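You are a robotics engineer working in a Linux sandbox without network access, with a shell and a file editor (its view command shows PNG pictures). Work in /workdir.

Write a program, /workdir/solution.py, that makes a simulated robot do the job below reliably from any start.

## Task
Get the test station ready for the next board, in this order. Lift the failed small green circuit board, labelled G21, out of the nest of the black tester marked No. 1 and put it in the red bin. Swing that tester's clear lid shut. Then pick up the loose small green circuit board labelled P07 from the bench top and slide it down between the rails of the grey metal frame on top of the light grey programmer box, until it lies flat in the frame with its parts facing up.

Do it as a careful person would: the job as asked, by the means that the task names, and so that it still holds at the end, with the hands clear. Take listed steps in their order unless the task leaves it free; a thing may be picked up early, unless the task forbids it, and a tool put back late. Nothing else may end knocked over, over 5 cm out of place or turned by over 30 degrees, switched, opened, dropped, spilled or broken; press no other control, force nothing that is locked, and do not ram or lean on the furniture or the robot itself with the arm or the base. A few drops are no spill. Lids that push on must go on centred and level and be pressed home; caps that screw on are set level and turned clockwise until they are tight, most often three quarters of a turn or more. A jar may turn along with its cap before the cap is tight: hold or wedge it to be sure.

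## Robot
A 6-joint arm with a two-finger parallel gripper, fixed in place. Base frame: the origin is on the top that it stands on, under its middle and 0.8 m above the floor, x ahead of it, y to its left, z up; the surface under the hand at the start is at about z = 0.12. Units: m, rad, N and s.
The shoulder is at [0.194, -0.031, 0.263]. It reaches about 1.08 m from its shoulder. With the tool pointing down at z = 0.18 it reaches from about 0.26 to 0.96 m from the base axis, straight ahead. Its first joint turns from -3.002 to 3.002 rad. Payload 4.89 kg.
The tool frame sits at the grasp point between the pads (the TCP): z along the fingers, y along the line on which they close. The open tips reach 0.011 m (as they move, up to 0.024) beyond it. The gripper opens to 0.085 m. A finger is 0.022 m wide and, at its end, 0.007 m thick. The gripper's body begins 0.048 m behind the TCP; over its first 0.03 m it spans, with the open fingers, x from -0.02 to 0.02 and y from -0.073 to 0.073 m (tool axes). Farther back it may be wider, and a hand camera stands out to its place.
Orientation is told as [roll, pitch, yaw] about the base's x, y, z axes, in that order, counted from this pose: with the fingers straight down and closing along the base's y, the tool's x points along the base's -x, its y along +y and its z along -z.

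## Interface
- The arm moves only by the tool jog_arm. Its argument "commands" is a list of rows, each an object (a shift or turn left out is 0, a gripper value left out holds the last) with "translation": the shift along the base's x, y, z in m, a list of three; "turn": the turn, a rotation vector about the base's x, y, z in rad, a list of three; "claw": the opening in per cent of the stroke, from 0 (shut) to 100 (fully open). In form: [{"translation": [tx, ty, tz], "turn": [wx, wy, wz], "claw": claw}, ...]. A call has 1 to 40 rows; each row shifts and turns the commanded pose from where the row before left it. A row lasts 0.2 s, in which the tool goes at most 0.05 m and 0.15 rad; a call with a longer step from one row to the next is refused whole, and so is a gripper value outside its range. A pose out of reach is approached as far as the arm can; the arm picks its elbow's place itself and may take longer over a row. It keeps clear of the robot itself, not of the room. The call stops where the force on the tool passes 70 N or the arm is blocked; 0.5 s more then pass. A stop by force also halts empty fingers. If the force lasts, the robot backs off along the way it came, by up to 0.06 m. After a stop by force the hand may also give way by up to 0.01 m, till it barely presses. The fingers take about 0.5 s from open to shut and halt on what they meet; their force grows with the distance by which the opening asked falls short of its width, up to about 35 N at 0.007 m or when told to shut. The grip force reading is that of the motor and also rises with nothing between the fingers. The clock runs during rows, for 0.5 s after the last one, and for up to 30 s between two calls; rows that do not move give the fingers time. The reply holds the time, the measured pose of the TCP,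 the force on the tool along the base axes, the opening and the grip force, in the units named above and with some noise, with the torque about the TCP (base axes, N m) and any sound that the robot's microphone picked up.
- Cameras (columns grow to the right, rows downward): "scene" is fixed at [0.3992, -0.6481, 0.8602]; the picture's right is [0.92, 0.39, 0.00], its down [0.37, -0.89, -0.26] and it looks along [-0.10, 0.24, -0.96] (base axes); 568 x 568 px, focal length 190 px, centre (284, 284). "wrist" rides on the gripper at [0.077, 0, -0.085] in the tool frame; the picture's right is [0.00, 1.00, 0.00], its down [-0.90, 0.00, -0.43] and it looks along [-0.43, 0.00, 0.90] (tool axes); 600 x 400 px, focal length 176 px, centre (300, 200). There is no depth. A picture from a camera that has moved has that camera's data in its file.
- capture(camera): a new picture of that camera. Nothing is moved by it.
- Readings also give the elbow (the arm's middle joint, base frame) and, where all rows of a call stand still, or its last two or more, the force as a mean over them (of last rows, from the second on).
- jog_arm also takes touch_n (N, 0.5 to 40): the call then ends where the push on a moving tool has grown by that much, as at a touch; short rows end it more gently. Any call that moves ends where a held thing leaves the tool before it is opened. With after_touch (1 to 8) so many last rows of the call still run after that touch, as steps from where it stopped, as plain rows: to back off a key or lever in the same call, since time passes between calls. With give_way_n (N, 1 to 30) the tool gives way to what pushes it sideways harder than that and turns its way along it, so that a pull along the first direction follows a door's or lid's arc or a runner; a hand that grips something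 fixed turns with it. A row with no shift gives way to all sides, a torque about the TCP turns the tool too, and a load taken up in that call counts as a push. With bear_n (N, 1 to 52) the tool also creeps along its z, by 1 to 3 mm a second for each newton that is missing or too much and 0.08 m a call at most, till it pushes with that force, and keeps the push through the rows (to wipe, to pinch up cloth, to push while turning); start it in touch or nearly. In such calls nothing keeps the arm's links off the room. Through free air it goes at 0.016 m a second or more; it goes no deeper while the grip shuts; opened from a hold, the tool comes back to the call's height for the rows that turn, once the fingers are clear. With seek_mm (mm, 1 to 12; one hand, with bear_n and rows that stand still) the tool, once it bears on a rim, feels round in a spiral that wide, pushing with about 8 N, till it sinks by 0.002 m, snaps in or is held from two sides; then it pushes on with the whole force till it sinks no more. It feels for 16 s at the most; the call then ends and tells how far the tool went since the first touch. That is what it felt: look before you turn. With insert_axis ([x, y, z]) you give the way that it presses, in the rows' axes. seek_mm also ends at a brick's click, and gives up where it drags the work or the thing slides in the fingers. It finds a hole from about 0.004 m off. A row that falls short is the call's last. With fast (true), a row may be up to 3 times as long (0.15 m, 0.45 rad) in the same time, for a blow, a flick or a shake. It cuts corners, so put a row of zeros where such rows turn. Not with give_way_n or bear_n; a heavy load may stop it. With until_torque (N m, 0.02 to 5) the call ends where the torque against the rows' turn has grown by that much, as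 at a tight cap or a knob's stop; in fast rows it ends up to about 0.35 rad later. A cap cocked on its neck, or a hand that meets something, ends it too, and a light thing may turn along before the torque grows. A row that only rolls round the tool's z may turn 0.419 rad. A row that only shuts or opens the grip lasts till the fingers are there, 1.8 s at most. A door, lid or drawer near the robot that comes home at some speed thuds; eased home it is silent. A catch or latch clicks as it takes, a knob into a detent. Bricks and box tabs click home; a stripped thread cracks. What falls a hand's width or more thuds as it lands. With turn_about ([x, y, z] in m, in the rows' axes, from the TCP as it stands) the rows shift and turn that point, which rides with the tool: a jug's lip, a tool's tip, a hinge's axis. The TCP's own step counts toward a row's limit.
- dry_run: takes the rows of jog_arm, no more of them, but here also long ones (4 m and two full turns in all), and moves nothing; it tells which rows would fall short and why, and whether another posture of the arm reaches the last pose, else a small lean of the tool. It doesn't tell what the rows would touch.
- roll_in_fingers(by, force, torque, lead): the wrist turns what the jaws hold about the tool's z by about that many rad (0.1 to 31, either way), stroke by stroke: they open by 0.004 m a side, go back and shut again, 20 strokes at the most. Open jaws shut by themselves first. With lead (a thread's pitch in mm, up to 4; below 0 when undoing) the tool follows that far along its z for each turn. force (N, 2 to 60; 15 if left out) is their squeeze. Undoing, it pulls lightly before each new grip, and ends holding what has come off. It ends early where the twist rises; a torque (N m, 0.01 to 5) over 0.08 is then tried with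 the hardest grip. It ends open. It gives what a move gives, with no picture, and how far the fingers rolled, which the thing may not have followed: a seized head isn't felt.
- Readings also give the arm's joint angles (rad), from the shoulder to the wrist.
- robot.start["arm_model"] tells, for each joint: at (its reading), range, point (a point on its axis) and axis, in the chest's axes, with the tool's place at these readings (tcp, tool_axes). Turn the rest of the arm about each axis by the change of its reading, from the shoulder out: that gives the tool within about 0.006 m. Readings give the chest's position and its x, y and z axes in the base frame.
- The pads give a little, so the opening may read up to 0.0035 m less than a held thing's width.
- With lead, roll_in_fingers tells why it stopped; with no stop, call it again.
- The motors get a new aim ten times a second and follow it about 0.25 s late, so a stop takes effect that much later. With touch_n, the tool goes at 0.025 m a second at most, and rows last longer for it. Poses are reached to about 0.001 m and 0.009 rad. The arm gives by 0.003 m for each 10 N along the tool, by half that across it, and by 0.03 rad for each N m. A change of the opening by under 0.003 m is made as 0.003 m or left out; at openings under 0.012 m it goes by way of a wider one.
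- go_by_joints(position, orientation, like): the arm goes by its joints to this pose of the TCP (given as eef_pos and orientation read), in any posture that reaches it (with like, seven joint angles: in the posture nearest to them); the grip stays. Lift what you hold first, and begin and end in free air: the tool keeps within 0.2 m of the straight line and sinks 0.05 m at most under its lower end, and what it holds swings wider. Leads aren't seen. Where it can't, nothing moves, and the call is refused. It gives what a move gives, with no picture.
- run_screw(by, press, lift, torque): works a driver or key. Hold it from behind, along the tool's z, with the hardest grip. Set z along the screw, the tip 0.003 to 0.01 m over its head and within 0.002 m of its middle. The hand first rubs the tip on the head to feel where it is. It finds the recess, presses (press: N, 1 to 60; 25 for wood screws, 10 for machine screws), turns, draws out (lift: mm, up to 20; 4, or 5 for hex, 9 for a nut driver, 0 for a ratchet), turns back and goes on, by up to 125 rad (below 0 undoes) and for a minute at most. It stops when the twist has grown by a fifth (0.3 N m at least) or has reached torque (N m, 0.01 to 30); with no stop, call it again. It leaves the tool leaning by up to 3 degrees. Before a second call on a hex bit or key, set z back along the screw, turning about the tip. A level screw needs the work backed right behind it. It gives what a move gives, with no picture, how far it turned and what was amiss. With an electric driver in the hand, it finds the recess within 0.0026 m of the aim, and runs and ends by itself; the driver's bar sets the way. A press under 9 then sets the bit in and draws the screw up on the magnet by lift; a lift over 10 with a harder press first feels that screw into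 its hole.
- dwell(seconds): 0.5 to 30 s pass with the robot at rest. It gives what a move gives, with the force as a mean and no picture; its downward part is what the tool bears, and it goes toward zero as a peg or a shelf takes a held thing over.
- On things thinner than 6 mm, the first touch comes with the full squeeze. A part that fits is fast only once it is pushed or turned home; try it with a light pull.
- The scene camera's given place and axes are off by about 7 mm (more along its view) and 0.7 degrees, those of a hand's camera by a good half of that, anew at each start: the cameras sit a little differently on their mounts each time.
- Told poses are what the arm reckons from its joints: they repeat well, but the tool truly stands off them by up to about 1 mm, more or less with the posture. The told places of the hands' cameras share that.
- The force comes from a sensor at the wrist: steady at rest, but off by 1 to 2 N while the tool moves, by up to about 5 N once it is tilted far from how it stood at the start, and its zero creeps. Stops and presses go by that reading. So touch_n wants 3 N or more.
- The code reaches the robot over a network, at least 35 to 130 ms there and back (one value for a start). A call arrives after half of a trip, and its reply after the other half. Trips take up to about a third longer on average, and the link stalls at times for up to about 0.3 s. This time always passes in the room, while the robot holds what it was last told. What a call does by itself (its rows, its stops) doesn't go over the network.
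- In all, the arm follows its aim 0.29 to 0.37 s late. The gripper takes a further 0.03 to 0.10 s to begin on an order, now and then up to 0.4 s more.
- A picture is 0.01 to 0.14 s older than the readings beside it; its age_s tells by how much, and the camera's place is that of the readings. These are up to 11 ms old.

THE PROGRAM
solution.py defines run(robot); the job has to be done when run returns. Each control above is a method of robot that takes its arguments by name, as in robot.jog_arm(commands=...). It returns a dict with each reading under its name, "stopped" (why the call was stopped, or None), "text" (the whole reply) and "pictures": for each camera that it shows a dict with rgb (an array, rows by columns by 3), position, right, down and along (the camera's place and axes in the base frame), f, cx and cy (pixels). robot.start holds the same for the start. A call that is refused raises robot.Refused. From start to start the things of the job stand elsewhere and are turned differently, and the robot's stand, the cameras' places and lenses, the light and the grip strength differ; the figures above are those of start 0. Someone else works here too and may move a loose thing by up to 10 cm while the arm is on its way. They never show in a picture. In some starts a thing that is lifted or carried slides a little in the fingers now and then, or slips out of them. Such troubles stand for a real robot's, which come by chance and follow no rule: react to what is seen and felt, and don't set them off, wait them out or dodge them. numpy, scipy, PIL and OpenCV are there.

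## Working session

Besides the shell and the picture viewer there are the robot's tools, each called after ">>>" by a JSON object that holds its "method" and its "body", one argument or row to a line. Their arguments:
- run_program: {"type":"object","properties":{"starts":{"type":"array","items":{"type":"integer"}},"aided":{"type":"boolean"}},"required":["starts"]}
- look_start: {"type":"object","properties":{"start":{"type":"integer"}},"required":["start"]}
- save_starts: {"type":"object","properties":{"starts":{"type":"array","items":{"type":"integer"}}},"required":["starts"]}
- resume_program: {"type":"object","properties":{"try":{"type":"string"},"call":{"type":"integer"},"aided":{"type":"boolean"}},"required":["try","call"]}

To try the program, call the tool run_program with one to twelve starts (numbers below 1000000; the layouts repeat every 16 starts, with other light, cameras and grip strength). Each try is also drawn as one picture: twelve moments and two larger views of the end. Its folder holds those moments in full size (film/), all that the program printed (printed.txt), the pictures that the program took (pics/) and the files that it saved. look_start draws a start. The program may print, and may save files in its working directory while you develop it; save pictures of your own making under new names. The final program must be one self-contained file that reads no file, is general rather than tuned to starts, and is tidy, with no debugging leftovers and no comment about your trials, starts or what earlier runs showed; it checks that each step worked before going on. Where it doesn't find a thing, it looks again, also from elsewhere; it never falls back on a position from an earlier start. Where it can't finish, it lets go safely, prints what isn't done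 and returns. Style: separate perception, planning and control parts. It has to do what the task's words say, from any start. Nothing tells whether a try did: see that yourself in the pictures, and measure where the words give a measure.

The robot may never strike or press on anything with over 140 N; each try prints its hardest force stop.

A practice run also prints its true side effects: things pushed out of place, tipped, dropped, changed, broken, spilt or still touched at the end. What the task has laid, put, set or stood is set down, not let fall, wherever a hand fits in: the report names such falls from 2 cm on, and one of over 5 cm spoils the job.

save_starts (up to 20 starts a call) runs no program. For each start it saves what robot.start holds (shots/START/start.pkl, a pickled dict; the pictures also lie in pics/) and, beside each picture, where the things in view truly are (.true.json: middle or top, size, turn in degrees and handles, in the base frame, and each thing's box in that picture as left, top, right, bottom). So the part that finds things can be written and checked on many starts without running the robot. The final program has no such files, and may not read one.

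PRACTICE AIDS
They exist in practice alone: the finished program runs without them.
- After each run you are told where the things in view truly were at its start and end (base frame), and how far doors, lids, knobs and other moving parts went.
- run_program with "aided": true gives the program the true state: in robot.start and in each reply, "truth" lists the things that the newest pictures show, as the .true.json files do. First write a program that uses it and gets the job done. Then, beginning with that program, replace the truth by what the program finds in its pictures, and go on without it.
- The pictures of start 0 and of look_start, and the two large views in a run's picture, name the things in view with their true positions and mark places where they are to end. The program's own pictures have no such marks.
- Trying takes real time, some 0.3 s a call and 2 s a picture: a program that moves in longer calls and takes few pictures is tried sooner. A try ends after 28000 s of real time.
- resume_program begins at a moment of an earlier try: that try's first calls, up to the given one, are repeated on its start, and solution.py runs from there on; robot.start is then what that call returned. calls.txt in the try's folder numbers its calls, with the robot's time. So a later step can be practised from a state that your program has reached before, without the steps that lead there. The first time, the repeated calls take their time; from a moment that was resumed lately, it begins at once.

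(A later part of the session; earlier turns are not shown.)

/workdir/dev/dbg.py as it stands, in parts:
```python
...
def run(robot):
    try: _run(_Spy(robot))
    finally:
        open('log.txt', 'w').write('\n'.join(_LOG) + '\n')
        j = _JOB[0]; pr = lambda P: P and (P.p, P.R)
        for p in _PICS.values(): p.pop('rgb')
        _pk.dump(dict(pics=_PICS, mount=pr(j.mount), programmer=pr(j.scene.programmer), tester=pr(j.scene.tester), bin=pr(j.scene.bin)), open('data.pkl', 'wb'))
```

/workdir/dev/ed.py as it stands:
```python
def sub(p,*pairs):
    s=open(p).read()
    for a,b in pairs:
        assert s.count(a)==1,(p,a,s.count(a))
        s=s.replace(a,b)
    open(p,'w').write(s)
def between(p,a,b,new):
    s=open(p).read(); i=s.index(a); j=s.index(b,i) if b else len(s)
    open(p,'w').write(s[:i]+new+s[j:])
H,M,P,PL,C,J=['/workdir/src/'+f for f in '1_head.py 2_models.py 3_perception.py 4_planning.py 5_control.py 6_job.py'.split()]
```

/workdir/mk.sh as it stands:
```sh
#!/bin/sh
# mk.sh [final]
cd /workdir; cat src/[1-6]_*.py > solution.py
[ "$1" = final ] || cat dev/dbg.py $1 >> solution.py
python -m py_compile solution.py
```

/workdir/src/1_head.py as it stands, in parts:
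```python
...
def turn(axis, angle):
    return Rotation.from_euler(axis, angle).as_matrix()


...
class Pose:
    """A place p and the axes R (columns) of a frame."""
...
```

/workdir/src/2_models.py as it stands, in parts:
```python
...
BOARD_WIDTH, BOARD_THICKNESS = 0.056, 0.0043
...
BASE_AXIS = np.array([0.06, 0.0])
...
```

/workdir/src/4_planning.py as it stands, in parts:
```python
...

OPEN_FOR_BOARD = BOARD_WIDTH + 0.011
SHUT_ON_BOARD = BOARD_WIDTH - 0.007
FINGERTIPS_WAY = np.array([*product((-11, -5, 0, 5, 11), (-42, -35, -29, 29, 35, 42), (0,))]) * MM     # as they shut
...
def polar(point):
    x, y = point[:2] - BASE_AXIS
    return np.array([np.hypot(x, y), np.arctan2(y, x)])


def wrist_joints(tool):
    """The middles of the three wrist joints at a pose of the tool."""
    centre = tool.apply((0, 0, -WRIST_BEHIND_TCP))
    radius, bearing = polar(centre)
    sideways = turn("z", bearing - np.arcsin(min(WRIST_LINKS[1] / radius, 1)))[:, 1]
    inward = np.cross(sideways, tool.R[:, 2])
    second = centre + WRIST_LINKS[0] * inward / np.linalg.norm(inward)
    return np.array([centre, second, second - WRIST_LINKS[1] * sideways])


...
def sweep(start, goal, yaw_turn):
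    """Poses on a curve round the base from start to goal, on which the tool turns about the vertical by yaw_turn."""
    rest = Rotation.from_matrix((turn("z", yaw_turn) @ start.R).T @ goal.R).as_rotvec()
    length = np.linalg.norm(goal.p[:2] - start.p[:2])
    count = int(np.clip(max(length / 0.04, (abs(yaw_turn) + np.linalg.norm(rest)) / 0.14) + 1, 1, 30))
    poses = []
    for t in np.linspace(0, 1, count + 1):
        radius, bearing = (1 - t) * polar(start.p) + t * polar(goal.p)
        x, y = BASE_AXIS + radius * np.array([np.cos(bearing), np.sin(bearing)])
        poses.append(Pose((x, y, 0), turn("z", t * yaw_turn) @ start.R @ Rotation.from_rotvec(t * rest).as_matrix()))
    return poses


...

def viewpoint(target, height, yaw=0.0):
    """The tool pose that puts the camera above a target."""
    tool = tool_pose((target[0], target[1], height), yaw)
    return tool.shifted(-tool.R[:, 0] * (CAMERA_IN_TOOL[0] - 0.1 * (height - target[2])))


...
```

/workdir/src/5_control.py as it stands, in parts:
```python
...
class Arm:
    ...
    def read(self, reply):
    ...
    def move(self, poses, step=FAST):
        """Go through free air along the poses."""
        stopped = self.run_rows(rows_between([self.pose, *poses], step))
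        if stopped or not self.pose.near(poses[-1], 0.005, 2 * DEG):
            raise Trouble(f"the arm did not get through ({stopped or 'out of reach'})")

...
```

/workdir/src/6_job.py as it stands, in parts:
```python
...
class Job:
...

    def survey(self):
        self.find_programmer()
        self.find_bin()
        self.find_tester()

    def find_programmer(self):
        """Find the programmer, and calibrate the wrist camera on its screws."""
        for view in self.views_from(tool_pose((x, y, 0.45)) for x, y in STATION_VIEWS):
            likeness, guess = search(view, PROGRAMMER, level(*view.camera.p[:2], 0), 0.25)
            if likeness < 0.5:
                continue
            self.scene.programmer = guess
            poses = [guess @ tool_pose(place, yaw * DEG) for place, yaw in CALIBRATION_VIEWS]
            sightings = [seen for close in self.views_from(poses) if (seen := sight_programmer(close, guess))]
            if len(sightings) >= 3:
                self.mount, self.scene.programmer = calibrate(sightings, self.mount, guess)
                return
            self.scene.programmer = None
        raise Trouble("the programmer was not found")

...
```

```bash
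cd /workdir && cat > /tmp/e.py <<'E'
exec(open('/workdir/dev/ed.py').read())
sub(PL,("def wrist_joints(tool):",'''def from_polar(radius, bearing, z=0.0):
    return np.array([*(BASE_AXIS + radius * np.array([np.cos(bearing), np.sin(bearing)])), z])


def wrist_joints(tool):'''),
("""        radius, bearing = (1 - t) * polar(start.p) + t * polar(goal.p)
        x, y = BASE_AXIS + radius * np.array([np.cos(bearing), np.sin(bearing)])
        poses.append(Pose((x, y, 0), turn("z", t * yaw_turn) @ start.R @ Rotation.from_rotvec(t * rest).as_matrix()))
""","""        axes = turn("z", t * yaw_turn) @ start.R @ Rotation.from_rotvec(t * rest).as_matrix()
        poses.append(Pose(from_polar(*(1 - t) * polar(start.p) + t * polar(goal.p)), axes))
"""),
("def viewpoint(",'''def plan_draw_in(start):
    """Ways to draw in a stretched arm: at once, or after a swing round the base that takes it past its own stand."""
    radius, bearing = polar(start.p)
    for swing in (0, 0.15, 0.3, 0.45, 0.6, -0.15, -0.3):
        places = [*((radius, bearing + part) for part in np.linspace(0, swing, 9)), (WORKING_RADIUS, bearing + swing)]
        yield [Pose(from_polar(*place, start.p[2]), start.R) for place in places]


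def viewpoint('''),
("OPEN_FOR_BOARD = BOARD_WIDTH + 0.011\n","WORKING_RADIUS = 0.6\nOPEN_FOR_BOARD = BOARD_WIDTH + 0.011\n"))
sub(J,("""    def survey(self):
""","""    def survey(self):
        if polar(self.arm.pose.p)[0] > WORKING_RADIUS:
            for path in islice(filter(self.arm.reaches, plan_draw_in(self.arm.pose)), 1):
                self.arm.move(path)
"""),("if likeness < 0.5:","if likeness < 0.62:"))
E
python /tmp/e.py; sed -i 's/        j = _JOB\[0\]; pr/        if not _JOB: return\n        j = _JOB[0]; pr/' dev/dbg.py; ./mk.sh; grep -n "t=\|PRINT\|turn_over\|slide\|> [FB]<\|DROP" runs/022_start35/log.txt | awk -F'#' '{n=$2+0; if (n>0) last=n; if (last>=318) print}' | cut -d: -f2- | cut -c1-150 | head -120
```

```text
  #319 t=382.1 n=21 [0.4184, -0.1628, 0.0452] [0, 0, 0] F[-0.1, 0.5, 0.2] op 0.0559 
DROP row 8 of 17
  #321 t=385.3 n=12 [0.3509, -0.3276, 0.2598] [0, 0, 0] F[0.0, -0.1, 0.0] op 0.0648 heard: thud
PRINT P07: the board slipped out of the fingers
  #322 t=386.6 n=3 [0.3512, -0.3276, 0.3099] [0, 0, 0] F[0.0, 0.1, 0.5] op 0.0648 
sight_board(B<0.3487 -0.2590 0.0000 yaw -153.0 tilt 0.0>) -> B<0.3489 -0.2607 0.0000 yaw -151.0 tilt 0.0>
find_board(P07) -> B<0.3489 -0.2607 0.0000 yaw -151.0 tilt 0.0>
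  #325 t=389.6 n=1 [0.3512, -0.3278, 0.3099] [0, 0, 0] F[0.0, 0.5, 0.4] op 0.0679 
  #326 t=392.5 n=11 [0.3387, -0.2408, 0.3109] [0, -18, -61] F[-0.5, -0.2, -0.6] op 0.0679 
  #328 t=395.6 n=12 [0.3379, -0.2408, 0.0821] [0, -18, -61] F[-0.9, 0.5, -0.3] op 0.0679 
sight_board(B<0.3489 -0.2607 0.0000 yaw -151.0 tilt 0.0>) -> B<0.3480 -0.2573 0.0000 yaw -151.0 tilt 0.0>
  #330 t=396.9 n=2 [0.338, -0.238, 0.0423] [0, -18, -61] F[-0.8, 0.3, -0.4] op 0.0679 
sight_board(B<0.3480 -0.2573 0.0000 yaw -151.0 tilt 0.0>) -> B<0.3512 -0.2628 0.0000 yaw -151.0 tilt 0.0>
  #332 t=398.0 n=1 [0.3404, -0.2444, 0.0423] [0, -18, -61] F[-0.3, 0.6, -0.4] op 0.0679 
  #333 t=400.6 n=9 [0.3399, -0.2436, 0.0195] [0, -18, -61] F[-0.1, 0.2, 0.6] op 0.0679 stopped in row 9: the force on the tool changed by as much as w
  #334 t=401.5 n=1 [0.3399, -0.2435, 0.0226] [0, -18, -61] F[-0.7, 0.3, -0.7] op 0.0679 
  #335 t=402.6 n=1 [0.3398, -0.2433, 0.0231] [0, -18, -61] F[-0.7, 0.4, -0.9] op 0.0559 
  #336 t=404.3 n=5 [0.3401, -0.243, 0.0474] [0, -18, -61] F[-0.9, 0.3, -0.9] op 0.0559 
  #339 t=406.5 n=13 [0.3331, -0.2744, 0.2654] [0, -18, -61] F[-0.2, 0.0, -0.3] op 0.0492 stopped in row 8: the held thing left the tool; the commanded
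turn_over RAISED the board slipped out of the fingers
PRINT P07: the board slipped out of the fingers
  #340 t=407.4 n=1 [0.3332, -0.2737, 0.2695] [0, -18, -61] F[-0.3, 0.3, -0.9] op 0.0492 
  #341 t=408.5 n=1 [0.3332, -0.2737, 0.2695] [0, -18, -61] F[-0.6, 0.5, -0.8] op 0.0612 
  #342 t=409.8 n=3 [0.3335, -0.2739, 0.3194] [0, -18, -61] F[-0.6, 0.0, -0.7] op 0.0612 
sight_board(B<0.3404 -0.2381 0.0000 yaw -144.0 tilt 0.0>) -> B<0.3406 -0.2374 0.0000 yaw -142.0 tilt 0.0>
find_board(P07) -> B<0.3406 -0.2374 0.0000 yaw -142.0 tilt 0.0>
  #345 t=412.3 n=1 [0.3335, -0.2739, 0.3192] [0, -18, -61] F[-0.8, -0.4, -0.6] op 0.0672 
  #346 t=413.6 n=3 [0.3281, -0.2224, 0.32] [0, -12, -52] F[-0.3, -0.2, 0.0] op 0.0672 
  #348 t=416.8 n=12 [0.3276, -0.2203, 0.0812] [0, -12, -52] F[-1.0, 0.0, 0.3] op 0.0672 
sight_board(B<0.3406 -0.2374 0.0000 yaw -142.0 tilt 0.0>) -> B<0.3399 -0.2356 0.0000 yaw -142.0 tilt 0.0>
  #350 t=418.0 n=2 [0.3272, -0.2201, 0.042] [0, -12, -52] F[0.2, 0.4, -0.6] op 0.0672 
sight_board(B<0.3399 -0.2356 0.0000 yaw -142.0 tilt 0.0>) -> B<0.3390 -0.2345 0.0000 yaw -142.0 tilt 0.0>
  #352 t=419.0 n=1 [0.3268, -0.2191, 0.0417] [0, -12, -52] F[0.0, 0.3, 0.0] op 0.0672 
  #353 t=421.7 n=9 [0.3271, -0.2179, 0.0192] [0, -12, -52] F[-0.4, 0.3, 1.3] op 0.0672 stopped in row 9: the force on the tool changed by as much as w
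  #354 t=422.6 n=1 [0.3271, -0.2179, 0.0222] [0, -12, -52] F[-0.3, -0.1, -0.2] op 0.0672 
  #355 t=424.3 n=1 [0.3271, -0.2179, 0.0224] [0, -12, -52] F[-0.1, -0.1, -0.1] op 0.0559 
  #356 t=426.0 n=5 [0.3268, -0.2178, 0.0474] [0, -12, -52] F[-0.4, 0.6, -1.1] op 0.0559 
  #359 t=427.7 n=16 [0.3269, -0.2175, 0.2128] [0, -12, -52] F[-0.4, -0.2, -0.4] op 0.0492 stopped in row 5: the held thing left the tool; the commande
turn_over RAISED the board slipped out of the fingers
PRINT P07: the board slipped out of the fingers
  #360 t=428.6 n=1 [0.3269, -0.2176, 0.2169] [0, -12, -52] F[-0.5, -0.3, -0.7] op 0.0492 
  #361 t=429.6 n=1 [0.3269, -0.2176, 0.2168] [0, -12, -52] F[-0.1, -0.3, -0.9] op 0.0612 
  #362 t=430.9 n=3 [0.3267, -0.2177, 0.2671] [0, -12, -52] F[-0.9, -0.5, -0.5] op 0.0612 
sight_board(B<0.3388 -0.2341 0.0000 yaw -142.0 tilt 0.0>) -> B<0.3222 -0.2257 0.0000 yaw -162.0 tilt 0.0>
find_board(P07) -> B<0.3222 -0.2257 0.0000 yaw -162.0 tilt 0.0>
  #365 t=432.0 n=1 [0.3267, -0.2177, 0.267] [0, -12, -52] F[-0.5, -0.5, -0.7] op 0.0672 
  #366 t=433.7 n=5 [0.3167, -0.2082, 0.2671] [0, -6, -72] F[0.1, 0.3, -0.1] op 0.0672 
  #368 t=436.6 n=10 [0.3162, -0.2081, 0.0813] [0, -6, -72] F[0.2, -0.1, -0.1] op 0.0672 
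sight_board(B<0.3222 -0.2257 0.0000 yaw -162.0 tilt 0.0>) -> B<0.3226 -0.2243 0.0000 yaw -162.0 tilt 0.0>
  #370 t=438.0 n=3 [0.3175, -0.2076, 0.0404] [0, -6, -72] F[-0.5, 0.3, 0.5] op 0.0672 
sight_board(B<0.3226 -0.2243 0.0000 yaw -162.0 tilt 0.0>) -> B<0.3220 -0.2228 0.0000 yaw -162.0 tilt 0.0>
  #372 t=439.1 n=1 [0.3163, -0.2059, 0.0411] [0, -6, -72] F[-0.4, -0.4, 0.1] op 0.0672 
  #373 t=441.6 n=9 [0.3167, -0.2052, 0.0181] [0, -6, -72] F[-0.9, 0.3, 2.3] op 0.0672 stopped in row 9: the force on the tool changed by as much as wa
  #374 t=442.5 n=1 [0.3167, -0.2052, 0.0212] [0, -6, -72] F[-0.2, 0.2, -0.3] op 0.0672 
  #375 t=444.3 n=1 [0.3167, -0.2052, 0.0213] [0, -6, -72] F[-0.4, 0.8, 1.3] op 0.0564 
  #376 t=446.0 n=5 [0.3166, -0.2049, 0.046] [0, -6, -72] F[-0.7, 0.2, -0.6] op 0.0564 
  #379 t=449.6 n=14 [0.2405, -0.4372, 0.2601] [0, -6, -72] F[0.3, 0.5, 0.1] op 0.0559 
  #381 t=451.2 n=4 [0.196, -0.4194, 0.2516] [0, -5, -72] F[0.3, 0.0, 0.5] op 0.0559 
  #382 t=453.4 n=6 [0.1957, -0.4199, 0.2214] [0, -6, -72] F[-1.0, -0.2, 1.8] op 0.0559 stopped in row 6: the force on the tool changed by as much as w
  #383 t=454.5 n=1 [0.1957, -0.4199, 0.2213] [0, -6, -72] F[-1.0, 0.0, 0.5] op 0.0667 
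  #384 t=455.8 n=3 [0.1963, -0.4193, 0.2819] [0, -6, -72] F[0.2, 0.2, -0.5] op 0.0667 
turn_over() -> None
sight_board(B<0.2010 -0.4375 0.2000 yaw -161.9 tilt 0.0>) -> B<0.2033 -0.4381 0.2000 yaw -161.9 tilt 0.0>
find_board(P07) -> B<0.2033 -0.4381 0.2000 yaw -161.9 tilt 0.0>
  #387 t=456.9 n=1 [0.1964, -0.4194, 0.2818] [0, -6, -72] F[-0.1, 0.3, -0.7] op 0.0667 
  #388 t=458.8 n=6 [0.1948, -0.4134, 0.2826] [0, -30, -72] F[-0.2, -0.3, -1.0] op 0.0667 
  #389 t=459.7 n=1 [0.1954, -0.4144, 0.2825] [0, -30, -72] F[0.0, -0.2, -1.1] op 0.0667 
PRINT P07: board P07 is not where it was seen
  #391 t=461.1 n=3 [0.1954, -0.4132, 0.3326] [0, -30, -72] F[-0.9, 0.5, -1.4] op 0.0667 
sight_board(B<0.2033 -0.4381 0.2000 yaw -161.9 tilt 0.0>) -> B<0.2029 -0.4375 0.2000 yaw -163.9 tilt 0.0>
find_board(P07) -> B<0.2029 -0.4375 0.2000 yaw -163.9 tilt 0.0>
  #394 t=462.2 n=1 [0.1954, -0.4133, 0.3325] [0, -30, -72] F[-0.8, 0.1, -1.4] op 0.0667 
  #395 t=463.7 n=4 [0.196, -0.4126, 0.2828] [0, -30, -74] F[-0.8, 0.3, -0.3] op 0.0667 
  #396 t=464.6 n=1 [0.1952, -0.4135, 0.2827] [0, -30, -74] F[-1.1, 0.6, -0.7] op 0.0667 
  #398 t=465.9 n=2 [0.1958, -0.4119, 0.2429] [0, -30, -74] F[-0.3, 0.2, -1.3] op 0.0667 
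  #400 t=466.9 n=1 [0.1964, -0.4126, 0.2426] [0, -30, -74] F[-0.6, 0.7, -1.1] op 0.0667 
  #401 t=469.5 n=9 [0.1953, -0.4132, 0.2204] [0, -30, -74] F[-0.6, -0.3, 0.2] op 0.0667 stopped in row 9: the force on the tool changed by as much as 
  #402 t=470.4 n=1 [0.1951, -0.4129, 0.2236] [0, -30, -74] F[0.2, 0.5, -1.5] op 0.0667 
  #403 t=472.2 n=1 [0.1951, -0.413, 0.2239] [0, -30, -74] F[-0.4, 0.3, -1.2] op 0.0559 
  #404 t=473.9 n=5 [0.1952, -0.4128, 0.2483] [0, -30, -74] F[-0.9, -0.1, -1.8] op 0.0559 
  #407 t=475.5 n=4 [0.2414, -0.4369, 0.265] [0, -30, -74] F[-1.5, 0.4, -1.3] op 0.0559 
  #425 t=483.7 n=32 [0.1987, -0.4417, 0.2891] [-1, 81, 74] F[-0.8, 1.0, -2.6] op 0.0559 
  #426 t=485.8 n=8 [0.1995, -0.4418, 0.2618] [-1, 81, 74] F[-0.6, 1.2, -1.8] op 0.0559 stopped in row 7: the force on the tool changed by as much as w
  #427 t=486.9 n=1 [0.1995, -0.4418, 0.2617] [-1, 81, 74] F[-0.6, 1.2, -2.9] op 0.0667 
  #428 t=488.4 n=4 [0.218, -0.3747, 0.2899] [0, 80, 75] F[-0.7, 0.5, -3.5] op 0.0667 
turn_over() -> None
sight_board(F<0.2006 -0.4355 0.2000 yaw 162.0 tilt 0.0>) -> F<0.2019 -0.4354 0.2000 yaw 162.9 tilt 0.0>
find_board(P07) -> F<0.2019 -0.4354 0.2000 yaw 162.9 tilt 0.0>
  #455 t=492.2 n=1 [0.2181, -0.3748, 0.2897] [0, 80, 75] F[-1.0, 0.3, -3.2] op 0.0667 
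  #456 t=495.4 n=13 [0.2071, -0.4199, 0.2802] [0, 0, 73] F[-0.3, 0.3, 0.7] op 0.0667 
  #457 t=496.3 n=1 [0.2066, -0.4206, 0.28] [0, 0, 73] F[-0.2, -0.1, 0.5] op 0.0667 
sight_board(F<0.2019 -0.4354 0.2000 yaw 162.9 tilt 0.0>) -> F<0.2023 -0.4346 0.2000 yaw 162.9 tilt 0.0>
  #459 t=497.9 n=3 [0.2075, -0.4189, 0.2401] [0, 0, 73] F[-0.5, 0.2, 0.4] op 0.0667 
sight_board(F<0.2023 -0.4346 0.2000 yaw 162.9 tilt 0.0>) -> F<0.2024 -0.4346 0.2000 yaw 162.8 tilt 0.0>
  #461 t=499.2 n=1 [0.2064, -0.4194, 0.2387] [0, 0, 73] F[-0.7, 0.3, 0.5] op 0.0667 
  #462 t=501.8 n=9 [0.2078, -0.4195, 0.219] [1, 0, 73] F[-0.5, -0.1, 1.4] op 0.0667 stopped in row 9: the force on the tool changed by as much as was 
  #463 t=502.7 n=1 [0.2077, -0.4193, 0.2216] [1, 0, 73] F[-1.2, 0.4, -0.5] op 0.0667 
  #464 t=504.5 n=1 [0.2077, -0.4193, 0.2218] [1, 0, 73] F[-1.0, 0.2, 0.4] op 0.0559 
  #465 t=506.2 n=5 [0.2072, -0.4195, 0.2467] [1, 0, 73] F[-0.6, 0.3, -0.3] op 0.0559 
  #468 t=510.5 n=16 [0.4204, -0.163, 0.0522] [0, 0, 30] F[-1.0, 0.1, 0.6] op 0.0559 
  #469 t=512.4 n=6 [0.4198, -0.1636, 0.0226] [0, 0, 30] F[-0.8, 0.1, 0.3] op 0.0559 
  #470 t=513.5 n=1 [0.4198, -0.1636, 0.0225] [0, 0, 30] F[-0.6, 0.4, 0.3] op 0.0667 
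  #471 t=514.8 n=3 [0.4201, -0.1637, 0.0723] [0, 0, 30] F[-0.6, 0.3, 0.1] op 0.0667 
sight_board(F<0.4053 -0.1716 0.0000 yaw 120.2 tilt 0.0>) -> F<0.4057 -0.1718 -0.0000 yaw 120.0 tilt 0.0>
find_board(P07) -> F<0.4057 -0.1718 -0.0000 yaw 120.0 tilt 0.0>
```

>>> {"method": "run_program", "body": {
  "starts": [36,43,49,53,51,55]
}}

```text
start 36: the program ran to its end; ended at 142 s after 98 calls; force stops 0; side effects: none; picture: runs/026_start36/film.png
truly, at the start (base frame, m): circuit board middle [0.114, -0.728, 0.147], turned 180.0 degrees; reject bin middle [0.308, 0.097, 0.063], turned 86.0 degrees; far tester lid middle [0.3, -0.727, 0.202], turned to 128.0 degrees (shut 0.0, open 128.0); circuit board middle [0.37, -0.241, 0.005], turned 180.0 degrees; programmer nest top [0.251, -0.462, 0.204], turned -90.0 degrees; turner head middle [-0.275, -0.566, 0.154], turned to 0.0 degrees (shut 0.0, open 180.0); far tester start button middle [-0.088, -0.772, 0.131], slid to -0.0 (shut 0.0, open 0.004); far tester reset button middle [-0.088, -0.818, 0.131], slid to -0.0 (shut 0.0, open 0.004); turner jaw middle [-0.292, -0.517, 0.155], slid to -0.0 (shut 0.0, open 0.009); far tester power switch middle [-0.024, -0.763, 0.136], turned to 90.0 degrees (shut 0.0, open 90.0)
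truly, at the end (base frame, m): circuit board middle [0.367, 0.111, 0.009], turned -60.0 degrees; reject bin middle [0.308, 0.097, 0.063], turned 86.0 degrees; far tester lid middle [0.133, -0.727, 0.169], turned to -0.0 degrees (shut 0.0, open 128.0); circuit board middle [0.251, -0.462, 0.209], turned -90.0 degrees; programmer nest top [0.251, -0.462, 0.204], turned -90.0 degrees; far tester probe nest middle [0.125, -0.716, 0.129], slid to -0.0 (shut 0.0, open 0.004); thing middle [0.43, -0.323, 0.028], turned 180.0 degrees; tray clamp pad middle [0.232, -0.901, 0.439], slid to -0.0 (shut 0.0, open 0.02)
truly, parts that move: far tester lid turns from 0 (shut) to 128 (open) degrees: 128 at the start, -0 to 128 on the way, -0 at the end; turner head turns from 0 (shut) to 180 (open) degrees: 0 at the start, 0 to 0 on the way, 0 at the end; far tester start button slides from 0 (shut) to 4 (open) mm: -0 at the start, -0 to -0 on the way, -0 at the end; far tester reset button slides from 0 (shut) to 4 (open) mm: -0 at the start, -0 to -0 on the way, -0 at the end; turner jaw slides from 0 (shut) to 9 (open) mm: -0 at the start, -0 to -0 on the way, -0 at the end; far tester power switch turns from 0 (shut) to 90 (open) degrees: 90 at the start, 90 to 90 on the way, 90 at the end; far tester probe nest slides from 0 (shut) to 4 (open) mm: -0 at the start, -0 to -0 on the way, -0 at the end; tray clamp pad slides from 0 (shut) to 20 (open) mm: -0 at the start, -0 to -0 on the way, -0 at the end
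G21: the board slipped out of the fingers
The job is done.

start 43: the program ran to its end; ended at 158 s after 102 calls; force stops 0; side effects: none; picture: runs/026_start43/film.png
truly, at the start (base frame, m): circuit board middle [0.114, -0.778, 0.147], turned 180.0 degrees; reject bin middle [0.324, -0.049, 0.063], turned -39.0 degrees; far tester lid middle [0.3, -0.777, 0.202], turned to 128.0 degrees (shut 0.0, open 128.0); circuit board middle [0.37, -0.253, 0.005], turned 180.0 degrees; programmer nest top [0.251, -0.512, 0.204], turned -90.0 degrees; turner head middle [-0.275, -0.616, 0.154], turned to 0.0 degrees (shut 0.0, open 180.0); turner jaw middle [-0.292, -0.567, 0.155], slid to -0.0 (shut 0.0, open 0.009); far tester start button middle [-0.088, -0.822, 0.131], slid to -0.0 (shut 0.0, open 0.004); far tester reset button middle [-0.088, -0.868, 0.131], slid to -0.0 (shut 0.0, open 0.004); far tester power switch middle [-0.024, -0.813, 0.136], turned to 90.0 degrees (shut 0.0, open 90.0)
truly, at the end (base frame, m): circuit board middle [0.341, -0.033, 0.009], turned -129.0 degrees; reject bin middle [0.324, -0.049, 0.063], turned -39.0 degrees; far tester lid middle [0.133, -0.777, 0.169], turned to -0.0 degrees (shut 0.0, open 128.0); circuit board middle [0.251, -0.513, 0.209], turned -90.0 degrees; programmer nest top [0.251, -0.512, 0.204], turned -90.0 degrees; far tester probe nest middle [0.125, -0.766, 0.129], slid to -0.0 (shut 0.0, open 0.004); thing middle [0.375, -0.373, 0.028], turned 180.0 degrees; thing middle [0.43, -0.373, 0.028], turned 180.0 degrees; tray clamp pad middle [0.232, -0.951, 0.439], slid to -0.0 (shut 0.0, open 0.02)
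truly, parts that move: far tester lid turns from 0 (shut) to 128 (open) degrees: 128 at the start, -0 to 128 on the way, -0 at the end; turner head turns from 0 (shut) to 180 (open) degrees: 0 at the start, 0 to 0 on the way, 0 at the end; turner jaw slides from 0 (shut) to 9 (open) mm: -0 at the start, -0 to -0 on the way, -0 at the end; far tester start button slides from 0 (shut) to 4 (open) mm: -0 at the start, -0 to -0 on the way, -0 at the end; far tester reset button slides from 0 (shut) to 4 (open) mm: -0 at the start, -0 to -0 on the way, -0 at the end; far tester power switch turns from 0 (shut) to 90 (open) degrees: 90 at the start, 90 to 90 on the way, 90 at the end; far tester probe nest slides from 0 (shut) to 4 (open) mm: -0 at the start, -0 to -0 on the way, -0 at the end; tray clamp pad slides from 0 (shut) to 20 (open) mm: -0 at the start, -0 to -0 on the way, -0 at the end
The job is done.

start 49: the program ran to its end; ended at 144 s after 98 calls; force stops 0; side effects: none; picture: runs/026_start49/film.png
truly, at the start (base frame, m): circuit board middle [0.064, -0.778, 0.147], turned 180.0 degrees; reject bin middle [0.455, -0.003, 0.063], turned -38.0 degrees; far tester lid middle [0.25, -0.777, 0.202], turned to 128.0 degrees (shut 0.0, open 128.0); circuit board middle [0.305, -0.236, 0.005], turned -87.0 degrees; programmer nest top [0.201, -0.512, 0.204], turned -90.0 degrees; far tester power switch middle [-0.074, -0.813, 0.136], turned to 90.0 degrees (shut 0.0, open 90.0); far tester start button middle [-0.138, -0.822, 0.131], slid to -0.0 (shut 0.0, open 0.004); far tester reset button middle [-0.138, -0.868, 0.131], slid to -0.0 (shut 0.0, open 0.004); far tester probe nest middle [0.075, -0.766, 0.129], slid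 to -0.0 (shut 0.0, open 0.004); tray clamp pad middle [0.182, -0.951, 0.439], slid to -0.0 (shut 0.0, open 0.02); turner head middle [-0.325, -0.616, 0.154], turned to 0.0 degrees (shut 0.0, open 180.0); turner jaw middle [-0.342, -0.567, 0.155], slid to -0.0 (shut 0.0, open 0.009); circuit board middle [0.113, -1.098, 0.442], turned 180.0 degrees
truly, at the end (base frame, m): circuit board middle [0.449, 0.002, 0.009], turned -126.0 degrees; reject bin middle [0.455, -0.003, 0.063], turned -38.0 degrees; far tester lid middle [0.083, -0.777, 0.169], turned to -0.0 degrees (shut 0.0, open 128.0); circuit board middle [0.201, -0.512, 0.209], turned -90.0 degrees; programmer nest top [0.201, -0.512, 0.204], turned -90.0 degrees; far tester probe nest middle [0.075, -0.766, 0.129], slid to -0.0 (shut 0.0, open 0.004); thing middle [0.325, -0.373, 0.028], turned 180.0 degrees; thing middle [0.38, -0.373, 0.028], turned 180.0 degrees; tray clamp pad middle [0.182, -0.951, 0.439], slid to -0.0 (shut 0.0, open 0.02)
truly, parts that move: far tester lid turns from 0 (shut) to 128 (open) degrees: 128 at the start, -0 to 128 on the way, -0 at the end; far tester power switch turns from 0 (shut) to 90 (open) degrees: 90 at the start, 90 to 90 on the way, 90 at the end; far tester start button slides from 0 (shut) to 4 (open) mm: -0 at the start, -0 to -0 on the way, -0 at the end; far tester reset button slides from 0 (shut) to 4 (open) mm: -0 at the start, -0 to -0 on the way, -0 at the end; far tester probe nest slides from 0 (shut) to 4 (open) mm: -0 at the start, -0 to 0.5 on the way, -0 at the end; tray clamp pad slides from 0 (shut) to 20 (open) mm: -0 at the start, -0 to -0 on the way, -0 at the end; turner head turns from 0 (shut) to 180 (open) degrees: 0 at the start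, 0 to 0 on the way, 0 at the end; turner jaw slides from 0 (shut) to 9 (open) mm: -0 at the start, -0 to -0 on the way, -0 at the end
The job is done.

start 53: the program ran to its end; ended at 181 s after 118 calls; force stops 0; side effects: none; picture: runs/026_start53/film.png
truly, at the start (base frame, m): circuit board middle [0.114, -0.728, 0.147], turned 180.0 degrees; reject bin middle [0.505, 0.144, 0.063], turned -11.0 degrees; far tester lid middle [0.3, -0.727, 0.202], turned to 128.0 degrees (shut 0.0, open 128.0); circuit board middle [0.378, -0.146, 0.005], turned 153.0 degrees; programmer nest top [0.251, -0.462, 0.204], turned -90.0 degrees; far tester start button middle [-0.088, -0.772, 0.131], slid to -0.0 (shut 0.0, open 0.004); far tester reset button middle [-0.088, -0.818, 0.131], slid to -0.0 (shut 0.0, open 0.004); far tester power switch middle [-0.024, -0.763, 0.136], turned to 90.0 degrees (shut 0.0, open 90.0); turner head middle [-0.275, -0.566, 0.154], turned to 0.0 degrees (shut 0.0, open 180.0); turner jaw middle [-0.292, -0.517, 0.155], slid to -0.0 (shut 0.0, open 0.009); far tester probe nest middle [0.125, -0.716, 0.129], slid to -0.0 (shut 0.0, open 0.004)
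truly, at the end (base frame, m): circuit board middle [0.497, 0.143, 0.009], turned -100.0 degrees; reject bin middle [0.505, 0.144, 0.063], turned -11.0 degrees; far tester lid middle [0.133, -0.727, 0.169], turned to -0.0 degrees (shut 0.0, open 128.0); circuit board middle [0.251, -0.463, 0.209], turned -90.0 degrees; programmer nest top [0.251, -0.462, 0.204], turned -90.0 degrees; programmer power switch middle [0.235, -0.266, 0.103], turned to 90.0 degrees (shut 0.0, open 90.0); far tester probe nest middle [0.125, -0.716, 0.129], slid to -0.0 (shut 0.0, open 0.004); thing middle [0.375, -0.323, 0.028], turned 180.0 degrees; thing middle [0.43, -0.323, 0.028], turned 180.0 degrees
truly, parts that move: far tester lid turns from 0 (shut) to 128 (open) degrees: 128 at the start, -0 to 128 on the way, -0 at the end; far tester start button slides from 0 (shut) to 4 (open) mm: -0 at the start, -0 to -0 on the way, -0 at the end; far tester reset button slides from 0 (shut) to 4 (open) mm: -0 at the start, -0 to -0 on the way, -0 at the end; far tester power switch turns from 0 (shut) to 90 (open) degrees: 90 at the start, 90 to 90 on the way, 90 at the end; turner head turns from 0 (shut) to 180 (open) degrees: 0 at the start, 0 to 0 on the way, 0 at the end; turner jaw slides from 0 (shut) to 9 (open) mm: -0 at the start, -0 to -0 on the way, -0 at the end; far tester probe nest slides from 0 (shut) to 4 (open) mm: -0 at the start, -0 to 0.1 on the way, -0 at the end; programmer power switch turns from 0 (shut) to 90 (open) degrees: 90 at the start, 90 to 90 on the way, 90 at the end
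P07: board P07 is not where it was seen
The job is done.

start 51: the program ran to its end; ended at 151 s after 100 calls; force stops 0; side effects: none; picture: runs/026_start51/film.png
truly, at the start (base frame, m): circuit board middle [0.164, -0.778, 0.147], turned 180.0 degrees; reject bin middle [0.362, 0.022, 0.063], turned 132.0 degrees; far tester lid middle [0.35, -0.777, 0.202], turned to 128.0 degrees (shut 0.0, open 128.0); circuit board middle [0.405, -0.171, 0.005], turned 120.0 degrees; programmer nest top [0.301, -0.512, 0.204], turned -90.0 degrees; programmer power switch middle [0.285, -0.316, 0.103], turned to 90.0 degrees (shut 0.0, open 90.0)
truly, at the end (base frame, m): circuit board middle [0.359, 0.029, 0.009], turned -138.0 degrees; reject bin middle [0.362, 0.022, 0.063], turned 132.0 degrees; far tester lid middle [0.184, -0.777, 0.169], turned to -0.0 degrees (shut 0.0, open 128.0); circuit board middle [0.301, -0.512, 0.209], turned -89.0 degrees; programmer nest top [0.301, -0.512, 0.204], turned -90.0 degrees; far tester probe nest middle [0.175, -0.766, 0.129], slid to -0.0 (shut 0.0, open 0.004); thing middle [0.48, -0.372, 0.028], turned 180.0 degrees; tray clamp pad middle [0.282, -0.951, 0.439], slid to -0.0 (shut 0.0, open 0.02)
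truly, parts that move: far tester lid turns from 0 (shut) to 128 (open) degrees: 128 at the start, -0 to 128 on the way, -0 at the end; programmer power switch turns from 0 (shut) to 90 (open) degrees: 90 at the start, 90 to 90 on the way, 90 at the end; programmer write button slides from 0 (shut) to 4 (open) mm: -0 at the start, -0 to -0 on the way, -0 at the end; far tester probe nest slides from 0 (shut) to 4 (open) mm: -0 at the start, -0 to -0 on the way, -0 at the end; turner jaw switch turns from 0 (shut) to 90 (open) degrees: 0 at the start, 0 to 0 on the way, 0 at the end; far tester power switch turns from 0 (shut) to 90 (open) degrees: 90 at the start, 90 to 90 on the way, 90 at the end; tray clamp pad slides from 0 (shut) to 20 (open) mm: -0 at the start, -0 to -0 on the way, -0 at the end; near tester lid turns from 0 (shut) to 128 (open) degrees: 128 at the start, 128 to 128 on the way, 128 at the end
The job is done.

start 55: the program ran to its end; ended at 151 s after 100 calls; force stops 0; side effects: none; picture: runs/026_start55/film.png
truly, at the start (base frame, m): circuit board middle [0.114, -0.728, 0.147], turned 180.0 degrees; reject bin middle [0.455, 0.033, 0.063], turned -118.0 degrees; far tester lid middle [0.3, -0.727, 0.202], turned to 128.0 degrees (shut 0.0, open 128.0); circuit board middle [0.388, -0.19, 0.005], turned -157.0 degrees; programmer nest top [0.251, -0.462, 0.204], turned -90.0 degrees; programmer power switch middle [0.235, -0.266, 0.103], turned to 90.0 degrees (shut 0.0, open 90.0)
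truly, at the end (base frame, m): circuit board middle [0.46, 0.04, 0.009], turned 152.0 degrees; reject bin middle [0.455, 0.033, 0.063], turned -118.0 degrees; far tester lid middle [0.134, -0.727, 0.169], turned to -0.0 degrees (shut 0.0, open 128.0); circuit board middle [0.251, -0.463, 0.209], turned -90.0 degrees; programmer nest top [0.251, -0.462, 0.204], turned -90.0 degrees; far tester probe nest middle [0.125, -0.716, 0.129], slid to -0.0 (shut 0.0, open 0.004); thing middle [0.375, -0.322, 0.028], turned 180.0 degrees; thing middle [0.43, -0.322, 0.028], turned 180.0 degrees
truly, parts that move: far tester lid turns from 0 (shut) to 128 (open) degrees: 128 at the start, -0 to 128 on the way, -0 at the end; programmer power switch turns from 0 (shut) to 90 (open) degrees: 90 at the start, 90 to 90 on the way, 90 at the end; far tester probe nest slides from 0 (shut) to 4 (open) mm: -0 at the start, -0 to -0 on the way, -0 at the end; programmer write button slides from 0 (shut) to 4 (open) mm: -0 at the start, -0 to -0 on the way, -0 at the end; far tester power switch turns from 0 (shut) to 90 (open) degrees: 90 at the start, 90 to 90 on the way, 90 at the end; near tester lid turns from 0 (shut) to 128 (open) degrees: 128 at the start, 128 to 128 on the way, 128 at the end; near tester probe nest slides from 0 (shut) to 4 (open) mm: -0 at the start, -0 to -0 on the way, -0 at the end; far tester start button slides from 0 (shut) to 4 (open) mm: -0 at the start, -0 to -0 on the way, -0 at the end
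The job is done.
```

```bash
cd /workdir; ls; cat mk.sh; wc -l src/*; cat src/1_head.py src/2_*.py
```

```text
__pycache__
dev
mk.sh
pics
runs
shots
solution.py
src
src_v1
start0
view
x.sh
#!/bin/sh
# mk.sh [final]
cd /workdir; cat src/[1-6]_*.py > solution.py
[ "$1" = final ] || cat dev/dbg.py $1 >> solution.py
python -m py_compile solution.py
  111 src/1_head.py
  151 src/2_models.py
  330 src/3_perception.py
  255 src/4_planning.py
   85 src/5_control.py
  458 src/6_job.py
 1390 total
"""Get the test station ready: board G21 into the red bin, the tester's lid shut, board P07 into the programmer.

Parts: geometry, models of the things, perception, planning, control and the job.
Units are m and rad, except in the drawings of the models (mm) and where a name says degrees.
"""
from dataclasses import dataclass
from functools import cache, cached_property
from itertools import chain, islice, product

import cv2
import numpy as np
from scipy.optimize import least_squares, linprog, minimize
from scipy.spatial.transform import Rotation
from scipy.special import ndtr

MM = 0.001
DEG = np.pi / 180


class Trouble(Exception):
    """Something did not go as planned."""


class Slip(Trouble):
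    """The held board has left the fingers, somewhere before a pose."""

    def __init__(self, pose):
        super().__init__("the board slipped out of the fingers")
        self.pose = pose


class Miss(Trouble):
    """A grasp did not take."""


class Lost(Trouble):
    """A thing is not to be seen from anywhere."""


# ---------------------------------------------------------------------------------------------------------------------
# Geometry
# ---------------------------------------------------------------------------------------------------------------------

def turn(axis, angle):
    return Rotation.from_euler(axis, angle).as_matrix()


def wrap(angle):
    return (angle + np.pi) % (2 * np.pi) - np.pi


class Pose:
    """A place p and the axes R (columns) of a frame."""

    def __init__(self, p=(0, 0, 0), R=np.eye(3)):
        self.p, self.R = np.array(p, float), np.array(R, float)

    def __matmul__(self, other):
        return Pose(self.apply(other.p), self.R @ other.R)

    def inverse(self):
        return Pose(-self.p @ self.R, self.R.T)

    def apply(self, points):
        return np.asarray(points) @ self.R.T + self.p

    def local(self, points):
        return (np.asarray(points) - self.p) @ self.R

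    def shifted(self, shift):
        return Pose(self.p + shift, self.R)

    def raised(self, height):
        return self.shifted((0, 0, height))

    def at_height(self, z):
        return self.raised(z - self.p[2])

    def nudged(self, step):
        """This pose after a shift (step[:3]) and a turn (step[3:]) in its own axes."""
        return self @ Pose(step[:3], Rotation.from_rotvec(step[3:]).as_matrix())

    def way_to(self, other):
        """The shift and the rotation vector, in the outer axes, that lead to the other pose."""
        return other.p - self.p, Rotation.from_matrix(other.R @ self.R.T).as_rotvec()

    def near(self, other, distance, angle):
        shift, rotation = self.way_to(other)
        return np.linalg.norm(shift) <= distance and np.linalg.norm(rotation) <= angle

    @property
    def yaw(self):
        return np.arctan2(-self.R[0, 1], self.R[1, 1])

    @property
    def tilt(self):
        return np.arccos(np.clip(self.R[2, 2], -1, 1))


def level(x, y, z, yaw=0.0):
    return Pose((x, y, z), turn("z", yaw))


TOOL_DOWN = np.diag([-1.0, 1.0, -1.0])


def tool_pose(p, yaw=0.0, lean=0.0):
    """The tool pointing down; a positive lean about the closing line lifts the camera's side."""
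    return Pose(p, turn("z", yaw) @ TOOL_DOWN @ turn("y", lean))


# ---------------------------------------------------------------------------------------------------------------------
# Models of the things
# ---------------------------------------------------------------------------------------------------------------------

@dataclass(eq=False)
class Drawing:
    """What the top of a thing looks like, in its own axes and in mm."""
    extent: tuple   # x from, x to, y from, y to
    height: float   # of the main face
    ground: tuple   # its colour
    shapes: list    # x, y, width, length, corner radius, colour
    marks: list     # x, y, z, width, length of the patches that fix the pose
    layer: str = "rgb"  # of a view, in which it is looked for

    def paint(self, x, y, blur):
        picture = np.full(x.shape + (len(self.ground),), self.ground, float)
        for cx, cy, width, length, radius, colour in self.shapes:
            dx, dy = abs(x - cx) - width / 2 + radius, abs(y - cy) - length / 2 + radius
            outside = np.hypot(np.maximum(dx, 0), np.maximum(dy, 0)) + np.minimum(np.maximum(dx, dy), 0) - radius
            picture += ndtr(-outside / blur)[..., None] * (colour - picture)
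        return picture.astype(np.float32)


def dots(places, size, colour):
    return [(x, y, size, size, size / 2, colour) for x, y, *_ in places]


BLACK, GREY, WHITE = (40, 40, 42), (135, 143, 143), (235, 235, 238)
GREEN, PALE_GREEN, GOLD, YELLOW = (125, 155, 105), (185, 200, 160), (225, 210, 140), (225, 205, 80)

# A board: origin under its middle, y toward the speaker.
BOARD_WIDTH, BOARD_THICKNESS = 0.056, 0.0043
BOARD_PADS = [*product((-20.7, -12.6, -4.3, 3.8), (7.4, -3.3)), *product((-20.7,), (-10.6, -19.3)),
              *product((3.8, 12.3, 20.3), (-10.6, -19.3, -36.1)), (20.3, -27.6)]
BOARD = Drawing(
    extent=(-28, 28, -42, 42), height=4.3, ground=GREEN,
    shapes=[*dots(BOARD_PADS, 4.2, GOLD), *[(5.5 * k, -39.4, 3.3, 3.7, 0, GOLD) for k in range(-4, 5)],
            (-15.5, -32.1, 19, 9, 0, WHITE), (-15.5, -32.1, 15, 5.5, 0, (180, 180, 180)),
            (-12.2, -16.0, 7.8, 7.8, 0, BLACK), (8, -27, 5.3, 4.8, 0, BLACK), (-19, 2, 4.3, 3.8, 0, BLACK),
            (6.4, -13.6, 9, 3.6, 0, GREY), (19.9, 4.5, 14.2, 11.5, 0, BLACK),
            (-8.8, 26.8, 33.5, 23.5, 10.5, BLACK), (-8.8, 26.8, 26.6, 16.5, 7.2, PALE_GREEN)],
    marks=[(-8.8, 26.8, 9.1, 30, 20), (-12.2, -16, 4.8, 14, 14), (8, -27, 4.8, 11, 11), (-19, 2, 4.8, 10, 14),
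           (-15.5, -32.1, 4.3, 23, 13), (12.3, -37, 4.3, 26, 9), (16.3, -15, 4.3, 16, 16), (-0.3, 2, 4.3, 16, 18)])
BOARD_LABEL = (-15.4, -32.1, 4.3, 16.2, 6.6)
BOARD_CORNERS = np.array([*product((-28, 28), (-42, 42), (0, 10))]) * MM
BOARD_UNDERSIDE = np.array([(x, y, 0) for x, y in product(range(-25, 26, 5), range(-39, 40, 6)) if x < 8 or y < 8]) * MM

# A board that lies face down, aslant on its speaker: origin on the top under its middle, y toward the speaker.
BACK_ON_LIGHT, BACK_ON_BLACK = (
    Drawing(extent=(-35, 35, -49, 48), height=8, ground=(255,), layer=layer, marks=[],
            shapes=[(0.25, -16.25, 54.5, 51.5, 0, 0), (9, 24.5, 37, 30, 0, 0)]) for layer in ("red", "off_black"))
BACK_SLANT = 6 * DEG


@dataclass
class Board:
    pose: Pose
    face_up: bool = True

    def at(self, pose):
        return Board(pose, self.face_up)

    def underside(self):
        return self.pose.apply(BOARD_UNDERSIDE * (1 if self.face_up else -1, 1, 1))


# The programmer: origin on the bench under the middle of the frame.
PROGRAMMER_SCREWS = [*product((-39, -13, 13, 39), (-39, 39), (212,)), *product((-59,), (-18, 12, 37, 72), (200,)),
                     (-71, 87, 200), (-83, 87, 200), (-71, 100, 200), (39, 169, 200),
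                     (-35, 90, 209), (41, 90, 209), (41, 64, 209)]
PROGRAMMER = Drawing(
    extent=(-160, 62, -86, 192), height=204, ground=GREY,
    shapes=[(-63.5, 53, 223, 250, 0, WHITE), (0, 0, 96, 94, 0, GREY), (10, 76, 44, 18, 0, BLACK), *dots(PROGRAMMER_SCREWS, 3, BLACK)],
    marks=[(*screw, 8, 8) for screw in PROGRAMMER_SCREWS])
SEAT = level(0, 0, 0.204, -np.pi / 2)   # of a board that lies in the frame
RAIL_TOP = 0.212
FLAT_TOP = np.array([-0.10, 0.075, 0.200])  # the middle of the free part of the case's top

# The tester: origin on the bench under the middle of the nest.
TESTER_SCREWS = [*product((-31.7, 48.3), (90.2, -79.8), (131.8,)), *product((97,), (28.5, -51.5), (125,))]
TESTER = Drawing(
    extent=(-160, 125, -148, 181), height=122, ground=BLACK,
    shapes=[(-162, 16, 100, 340, 0, (170, 170, 170)), (-103, 13, 14, 70, 0, YELLOW), (-75, 152, 40, 27, 0, WHITE),
            (-21, -134, 26, 30, 0, WHITE), *dots(TESTER_SCREWS, 5, WHITE)],
    marks=[*[(*screw, 12, 12) for screw in TESTER_SCREWS], (-103, 13, 121, 16, 86), (-75, 152, 121, 52, 39)])
NEST = level(0, 0, 0.142, np.pi)        # of a board that lies in the nest
LID_HINGE = np.array([0.111, 0, 0.145])
LID_OPEN = 128 * DEG
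HANDLE_RADIUS, HANDLE_WHEN_SHUT, HANDLE_THICKNESS = 0.169, 158.2 * DEG, 0.008

# The bin: origin under its middle, the low front toward -y.
BIN_HALF_WIDTH, BIN_HALF_LENGTH, BIN_HEIGHT, BIN_FRONT, BIN_FLOOR = 0.075, 0.1175, 0.125, 0.065, 0.004
BIN_INSIDE = np.array([0.068, 0.103])   # half width and half length of the free space

# What stands in the way, as upright boxes: x from, x to, y from, y to, top.
PROGRAMMER_BOXES = [
    (-0.175, 0.048, -0.072, 0.178, 0.200),      # the case
    (-0.130, 0.020, 0.178, 0.202, 0.130),       # its switches
    (-0.044, 0.044, -0.030, 0.030, 0.204),      # the frame's floor and rails
    (-0.048, 0.048, -0.047, -0.030, RAIL_TOP), (-0.048, 0.048, 0.030, 0.047, RAIL_TOP),
    (-0.048, -0.044, -0.047, 0.047, RAIL_TOP), (0.044, 0.048, -0.047, 0.047, RAIL_TOP),
    (-0.040, 0.048, 0.055, 0.097, 0.212),       # the plate beside it
    (0.075, 0.282, -0.160, 0.118, 0.092),       # the interface box, its leads, its plugs and its lever
    (0.110, 0.250, 0.118, 0.162, 0.060), (0.170, 0.290, -0.160, -0.020, 0.180), (0.060, 0.130, -0.140, -0.050, 0.278),
    (-0.450, 0.190, 0.675, 1.000, 0.135),       # tester No. 2 and its open lid
    (0.160, 0.340, 0.700, 0.960, 0.280)]
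TESTER_BOXES = [
    (-0.300, 0.125, -0.150, 0.185, 0.121), (-0.300, -0.113, -0.150, -0.012, 0.150),     # the case and its controls
    (-0.069, -0.057, -0.017, 0.017, 0.158),                                             # the lid's catch
    (-0.051, 0.076, -0.106, 0.118, 0.132), (-0.014, 0.033, -0.005, 0.043, 0.138),       # the nest's plate and pins
    (-0.029, -0.011, 0.036, 0.054, 0.142), (0.028, 0.046, 0.035, 0.054, 0.142),         # its pegs
    (-0.029, -0.011, -0.048, -0.028, 0.142), (0.022, 0.042, -0.048, -0.010, 0.142)]
OPEN_LID_BOXES = [(0.098, 0.130, -0.105, -0.070, 0.156), (0.098, 0.130, 0.070, 0.105, 0.156),   # hinges and slope
                  *[(0.122 + 0.015 * k, 0.270, -0.125, 0.125, 0.175 + 0.02 * k) for k in range(6)]]
SHUT_LID_BOXES = [(-0.060, 0.130, -0.125, 0.125, 0.212)]
BIN_BOXES = [(-0.075, 0.075, -0.1175, 0.1175, BIN_FLOOR),
             (-0.075, -0.068, -0.1175, 0.1175, BIN_HEIGHT), (0.068, 0.075, -0.1175, 0.1175, BIN_HEIGHT),
             (-0.075, 0.075, -0.1175, -0.110, BIN_FRONT), (-0.075, 0.075, 0.103, 0.1175, BIN_HEIGHT)]

# The robot.
STROKE = 0.085
FINGER_HALF_WIDTH = 0.011
BASE_AXIS = np.array([0.06, 0.0])
WRIST_BEHIND_TCP, WRIST_LINKS, WRIST_RADIUS = 0.242, (0.100, 0.127), 0.045
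CAMERA_IN_TOOL = np.array([0.077, 0, -0.085])


def tip_reach(opening):
    """How far the fingertips lie beyond the TCP."""
    return np.interp(opening, (0, 0.038, 0.056, 0.065, 0.073, 0.085), (0.0238, 0.0228, 0.0199, 0.0178, 0.0155, 0.0108))


def box_surface(*sides, gap=0.008):
    axes = [np.linspace(low, high, int((high - low) / gap) + 2) for low, high in sides]
    points = np.array(list(product(*axes)))
    return points[np.isclose(points[:, :, None], sides).any(axis=(1, 2))]


@cache
def hand_points(opening):
    """Points on the outside of the hand, in the tool's axes."""
    half, tip, linkage = opening / 2, tip_reach(opening), 0.058 + 0.18 * opening
    finger = box_surface((-FINGER_HALF_WIDTH, FINGER_HALF_WIDTH), (half, half + 0.008), (tip - 0.04, tip))
    return np.vstack([finger, finger * (1, -1, 1),
                      box_surface((-0.02, 0.02), (-linkage, linkage), (-0.095, -0.02)),
                      box_surface((-0.04, 0.04), (-0.04, 0.04), (-0.2, -0.06), gap=0.016),
                      box_surface((-0.057, -0.037), (-0.018, 0.018), (-0.13, -0.085)),      # connector
                      box_surface((0.04, 0.08), (-0.013, 0.013), (-0.135, -0.09)),          # camera and its bracket
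                      box_surface((0.08, 0.107), (-0.013, 0.013), (-0.125, -0.081))])
```

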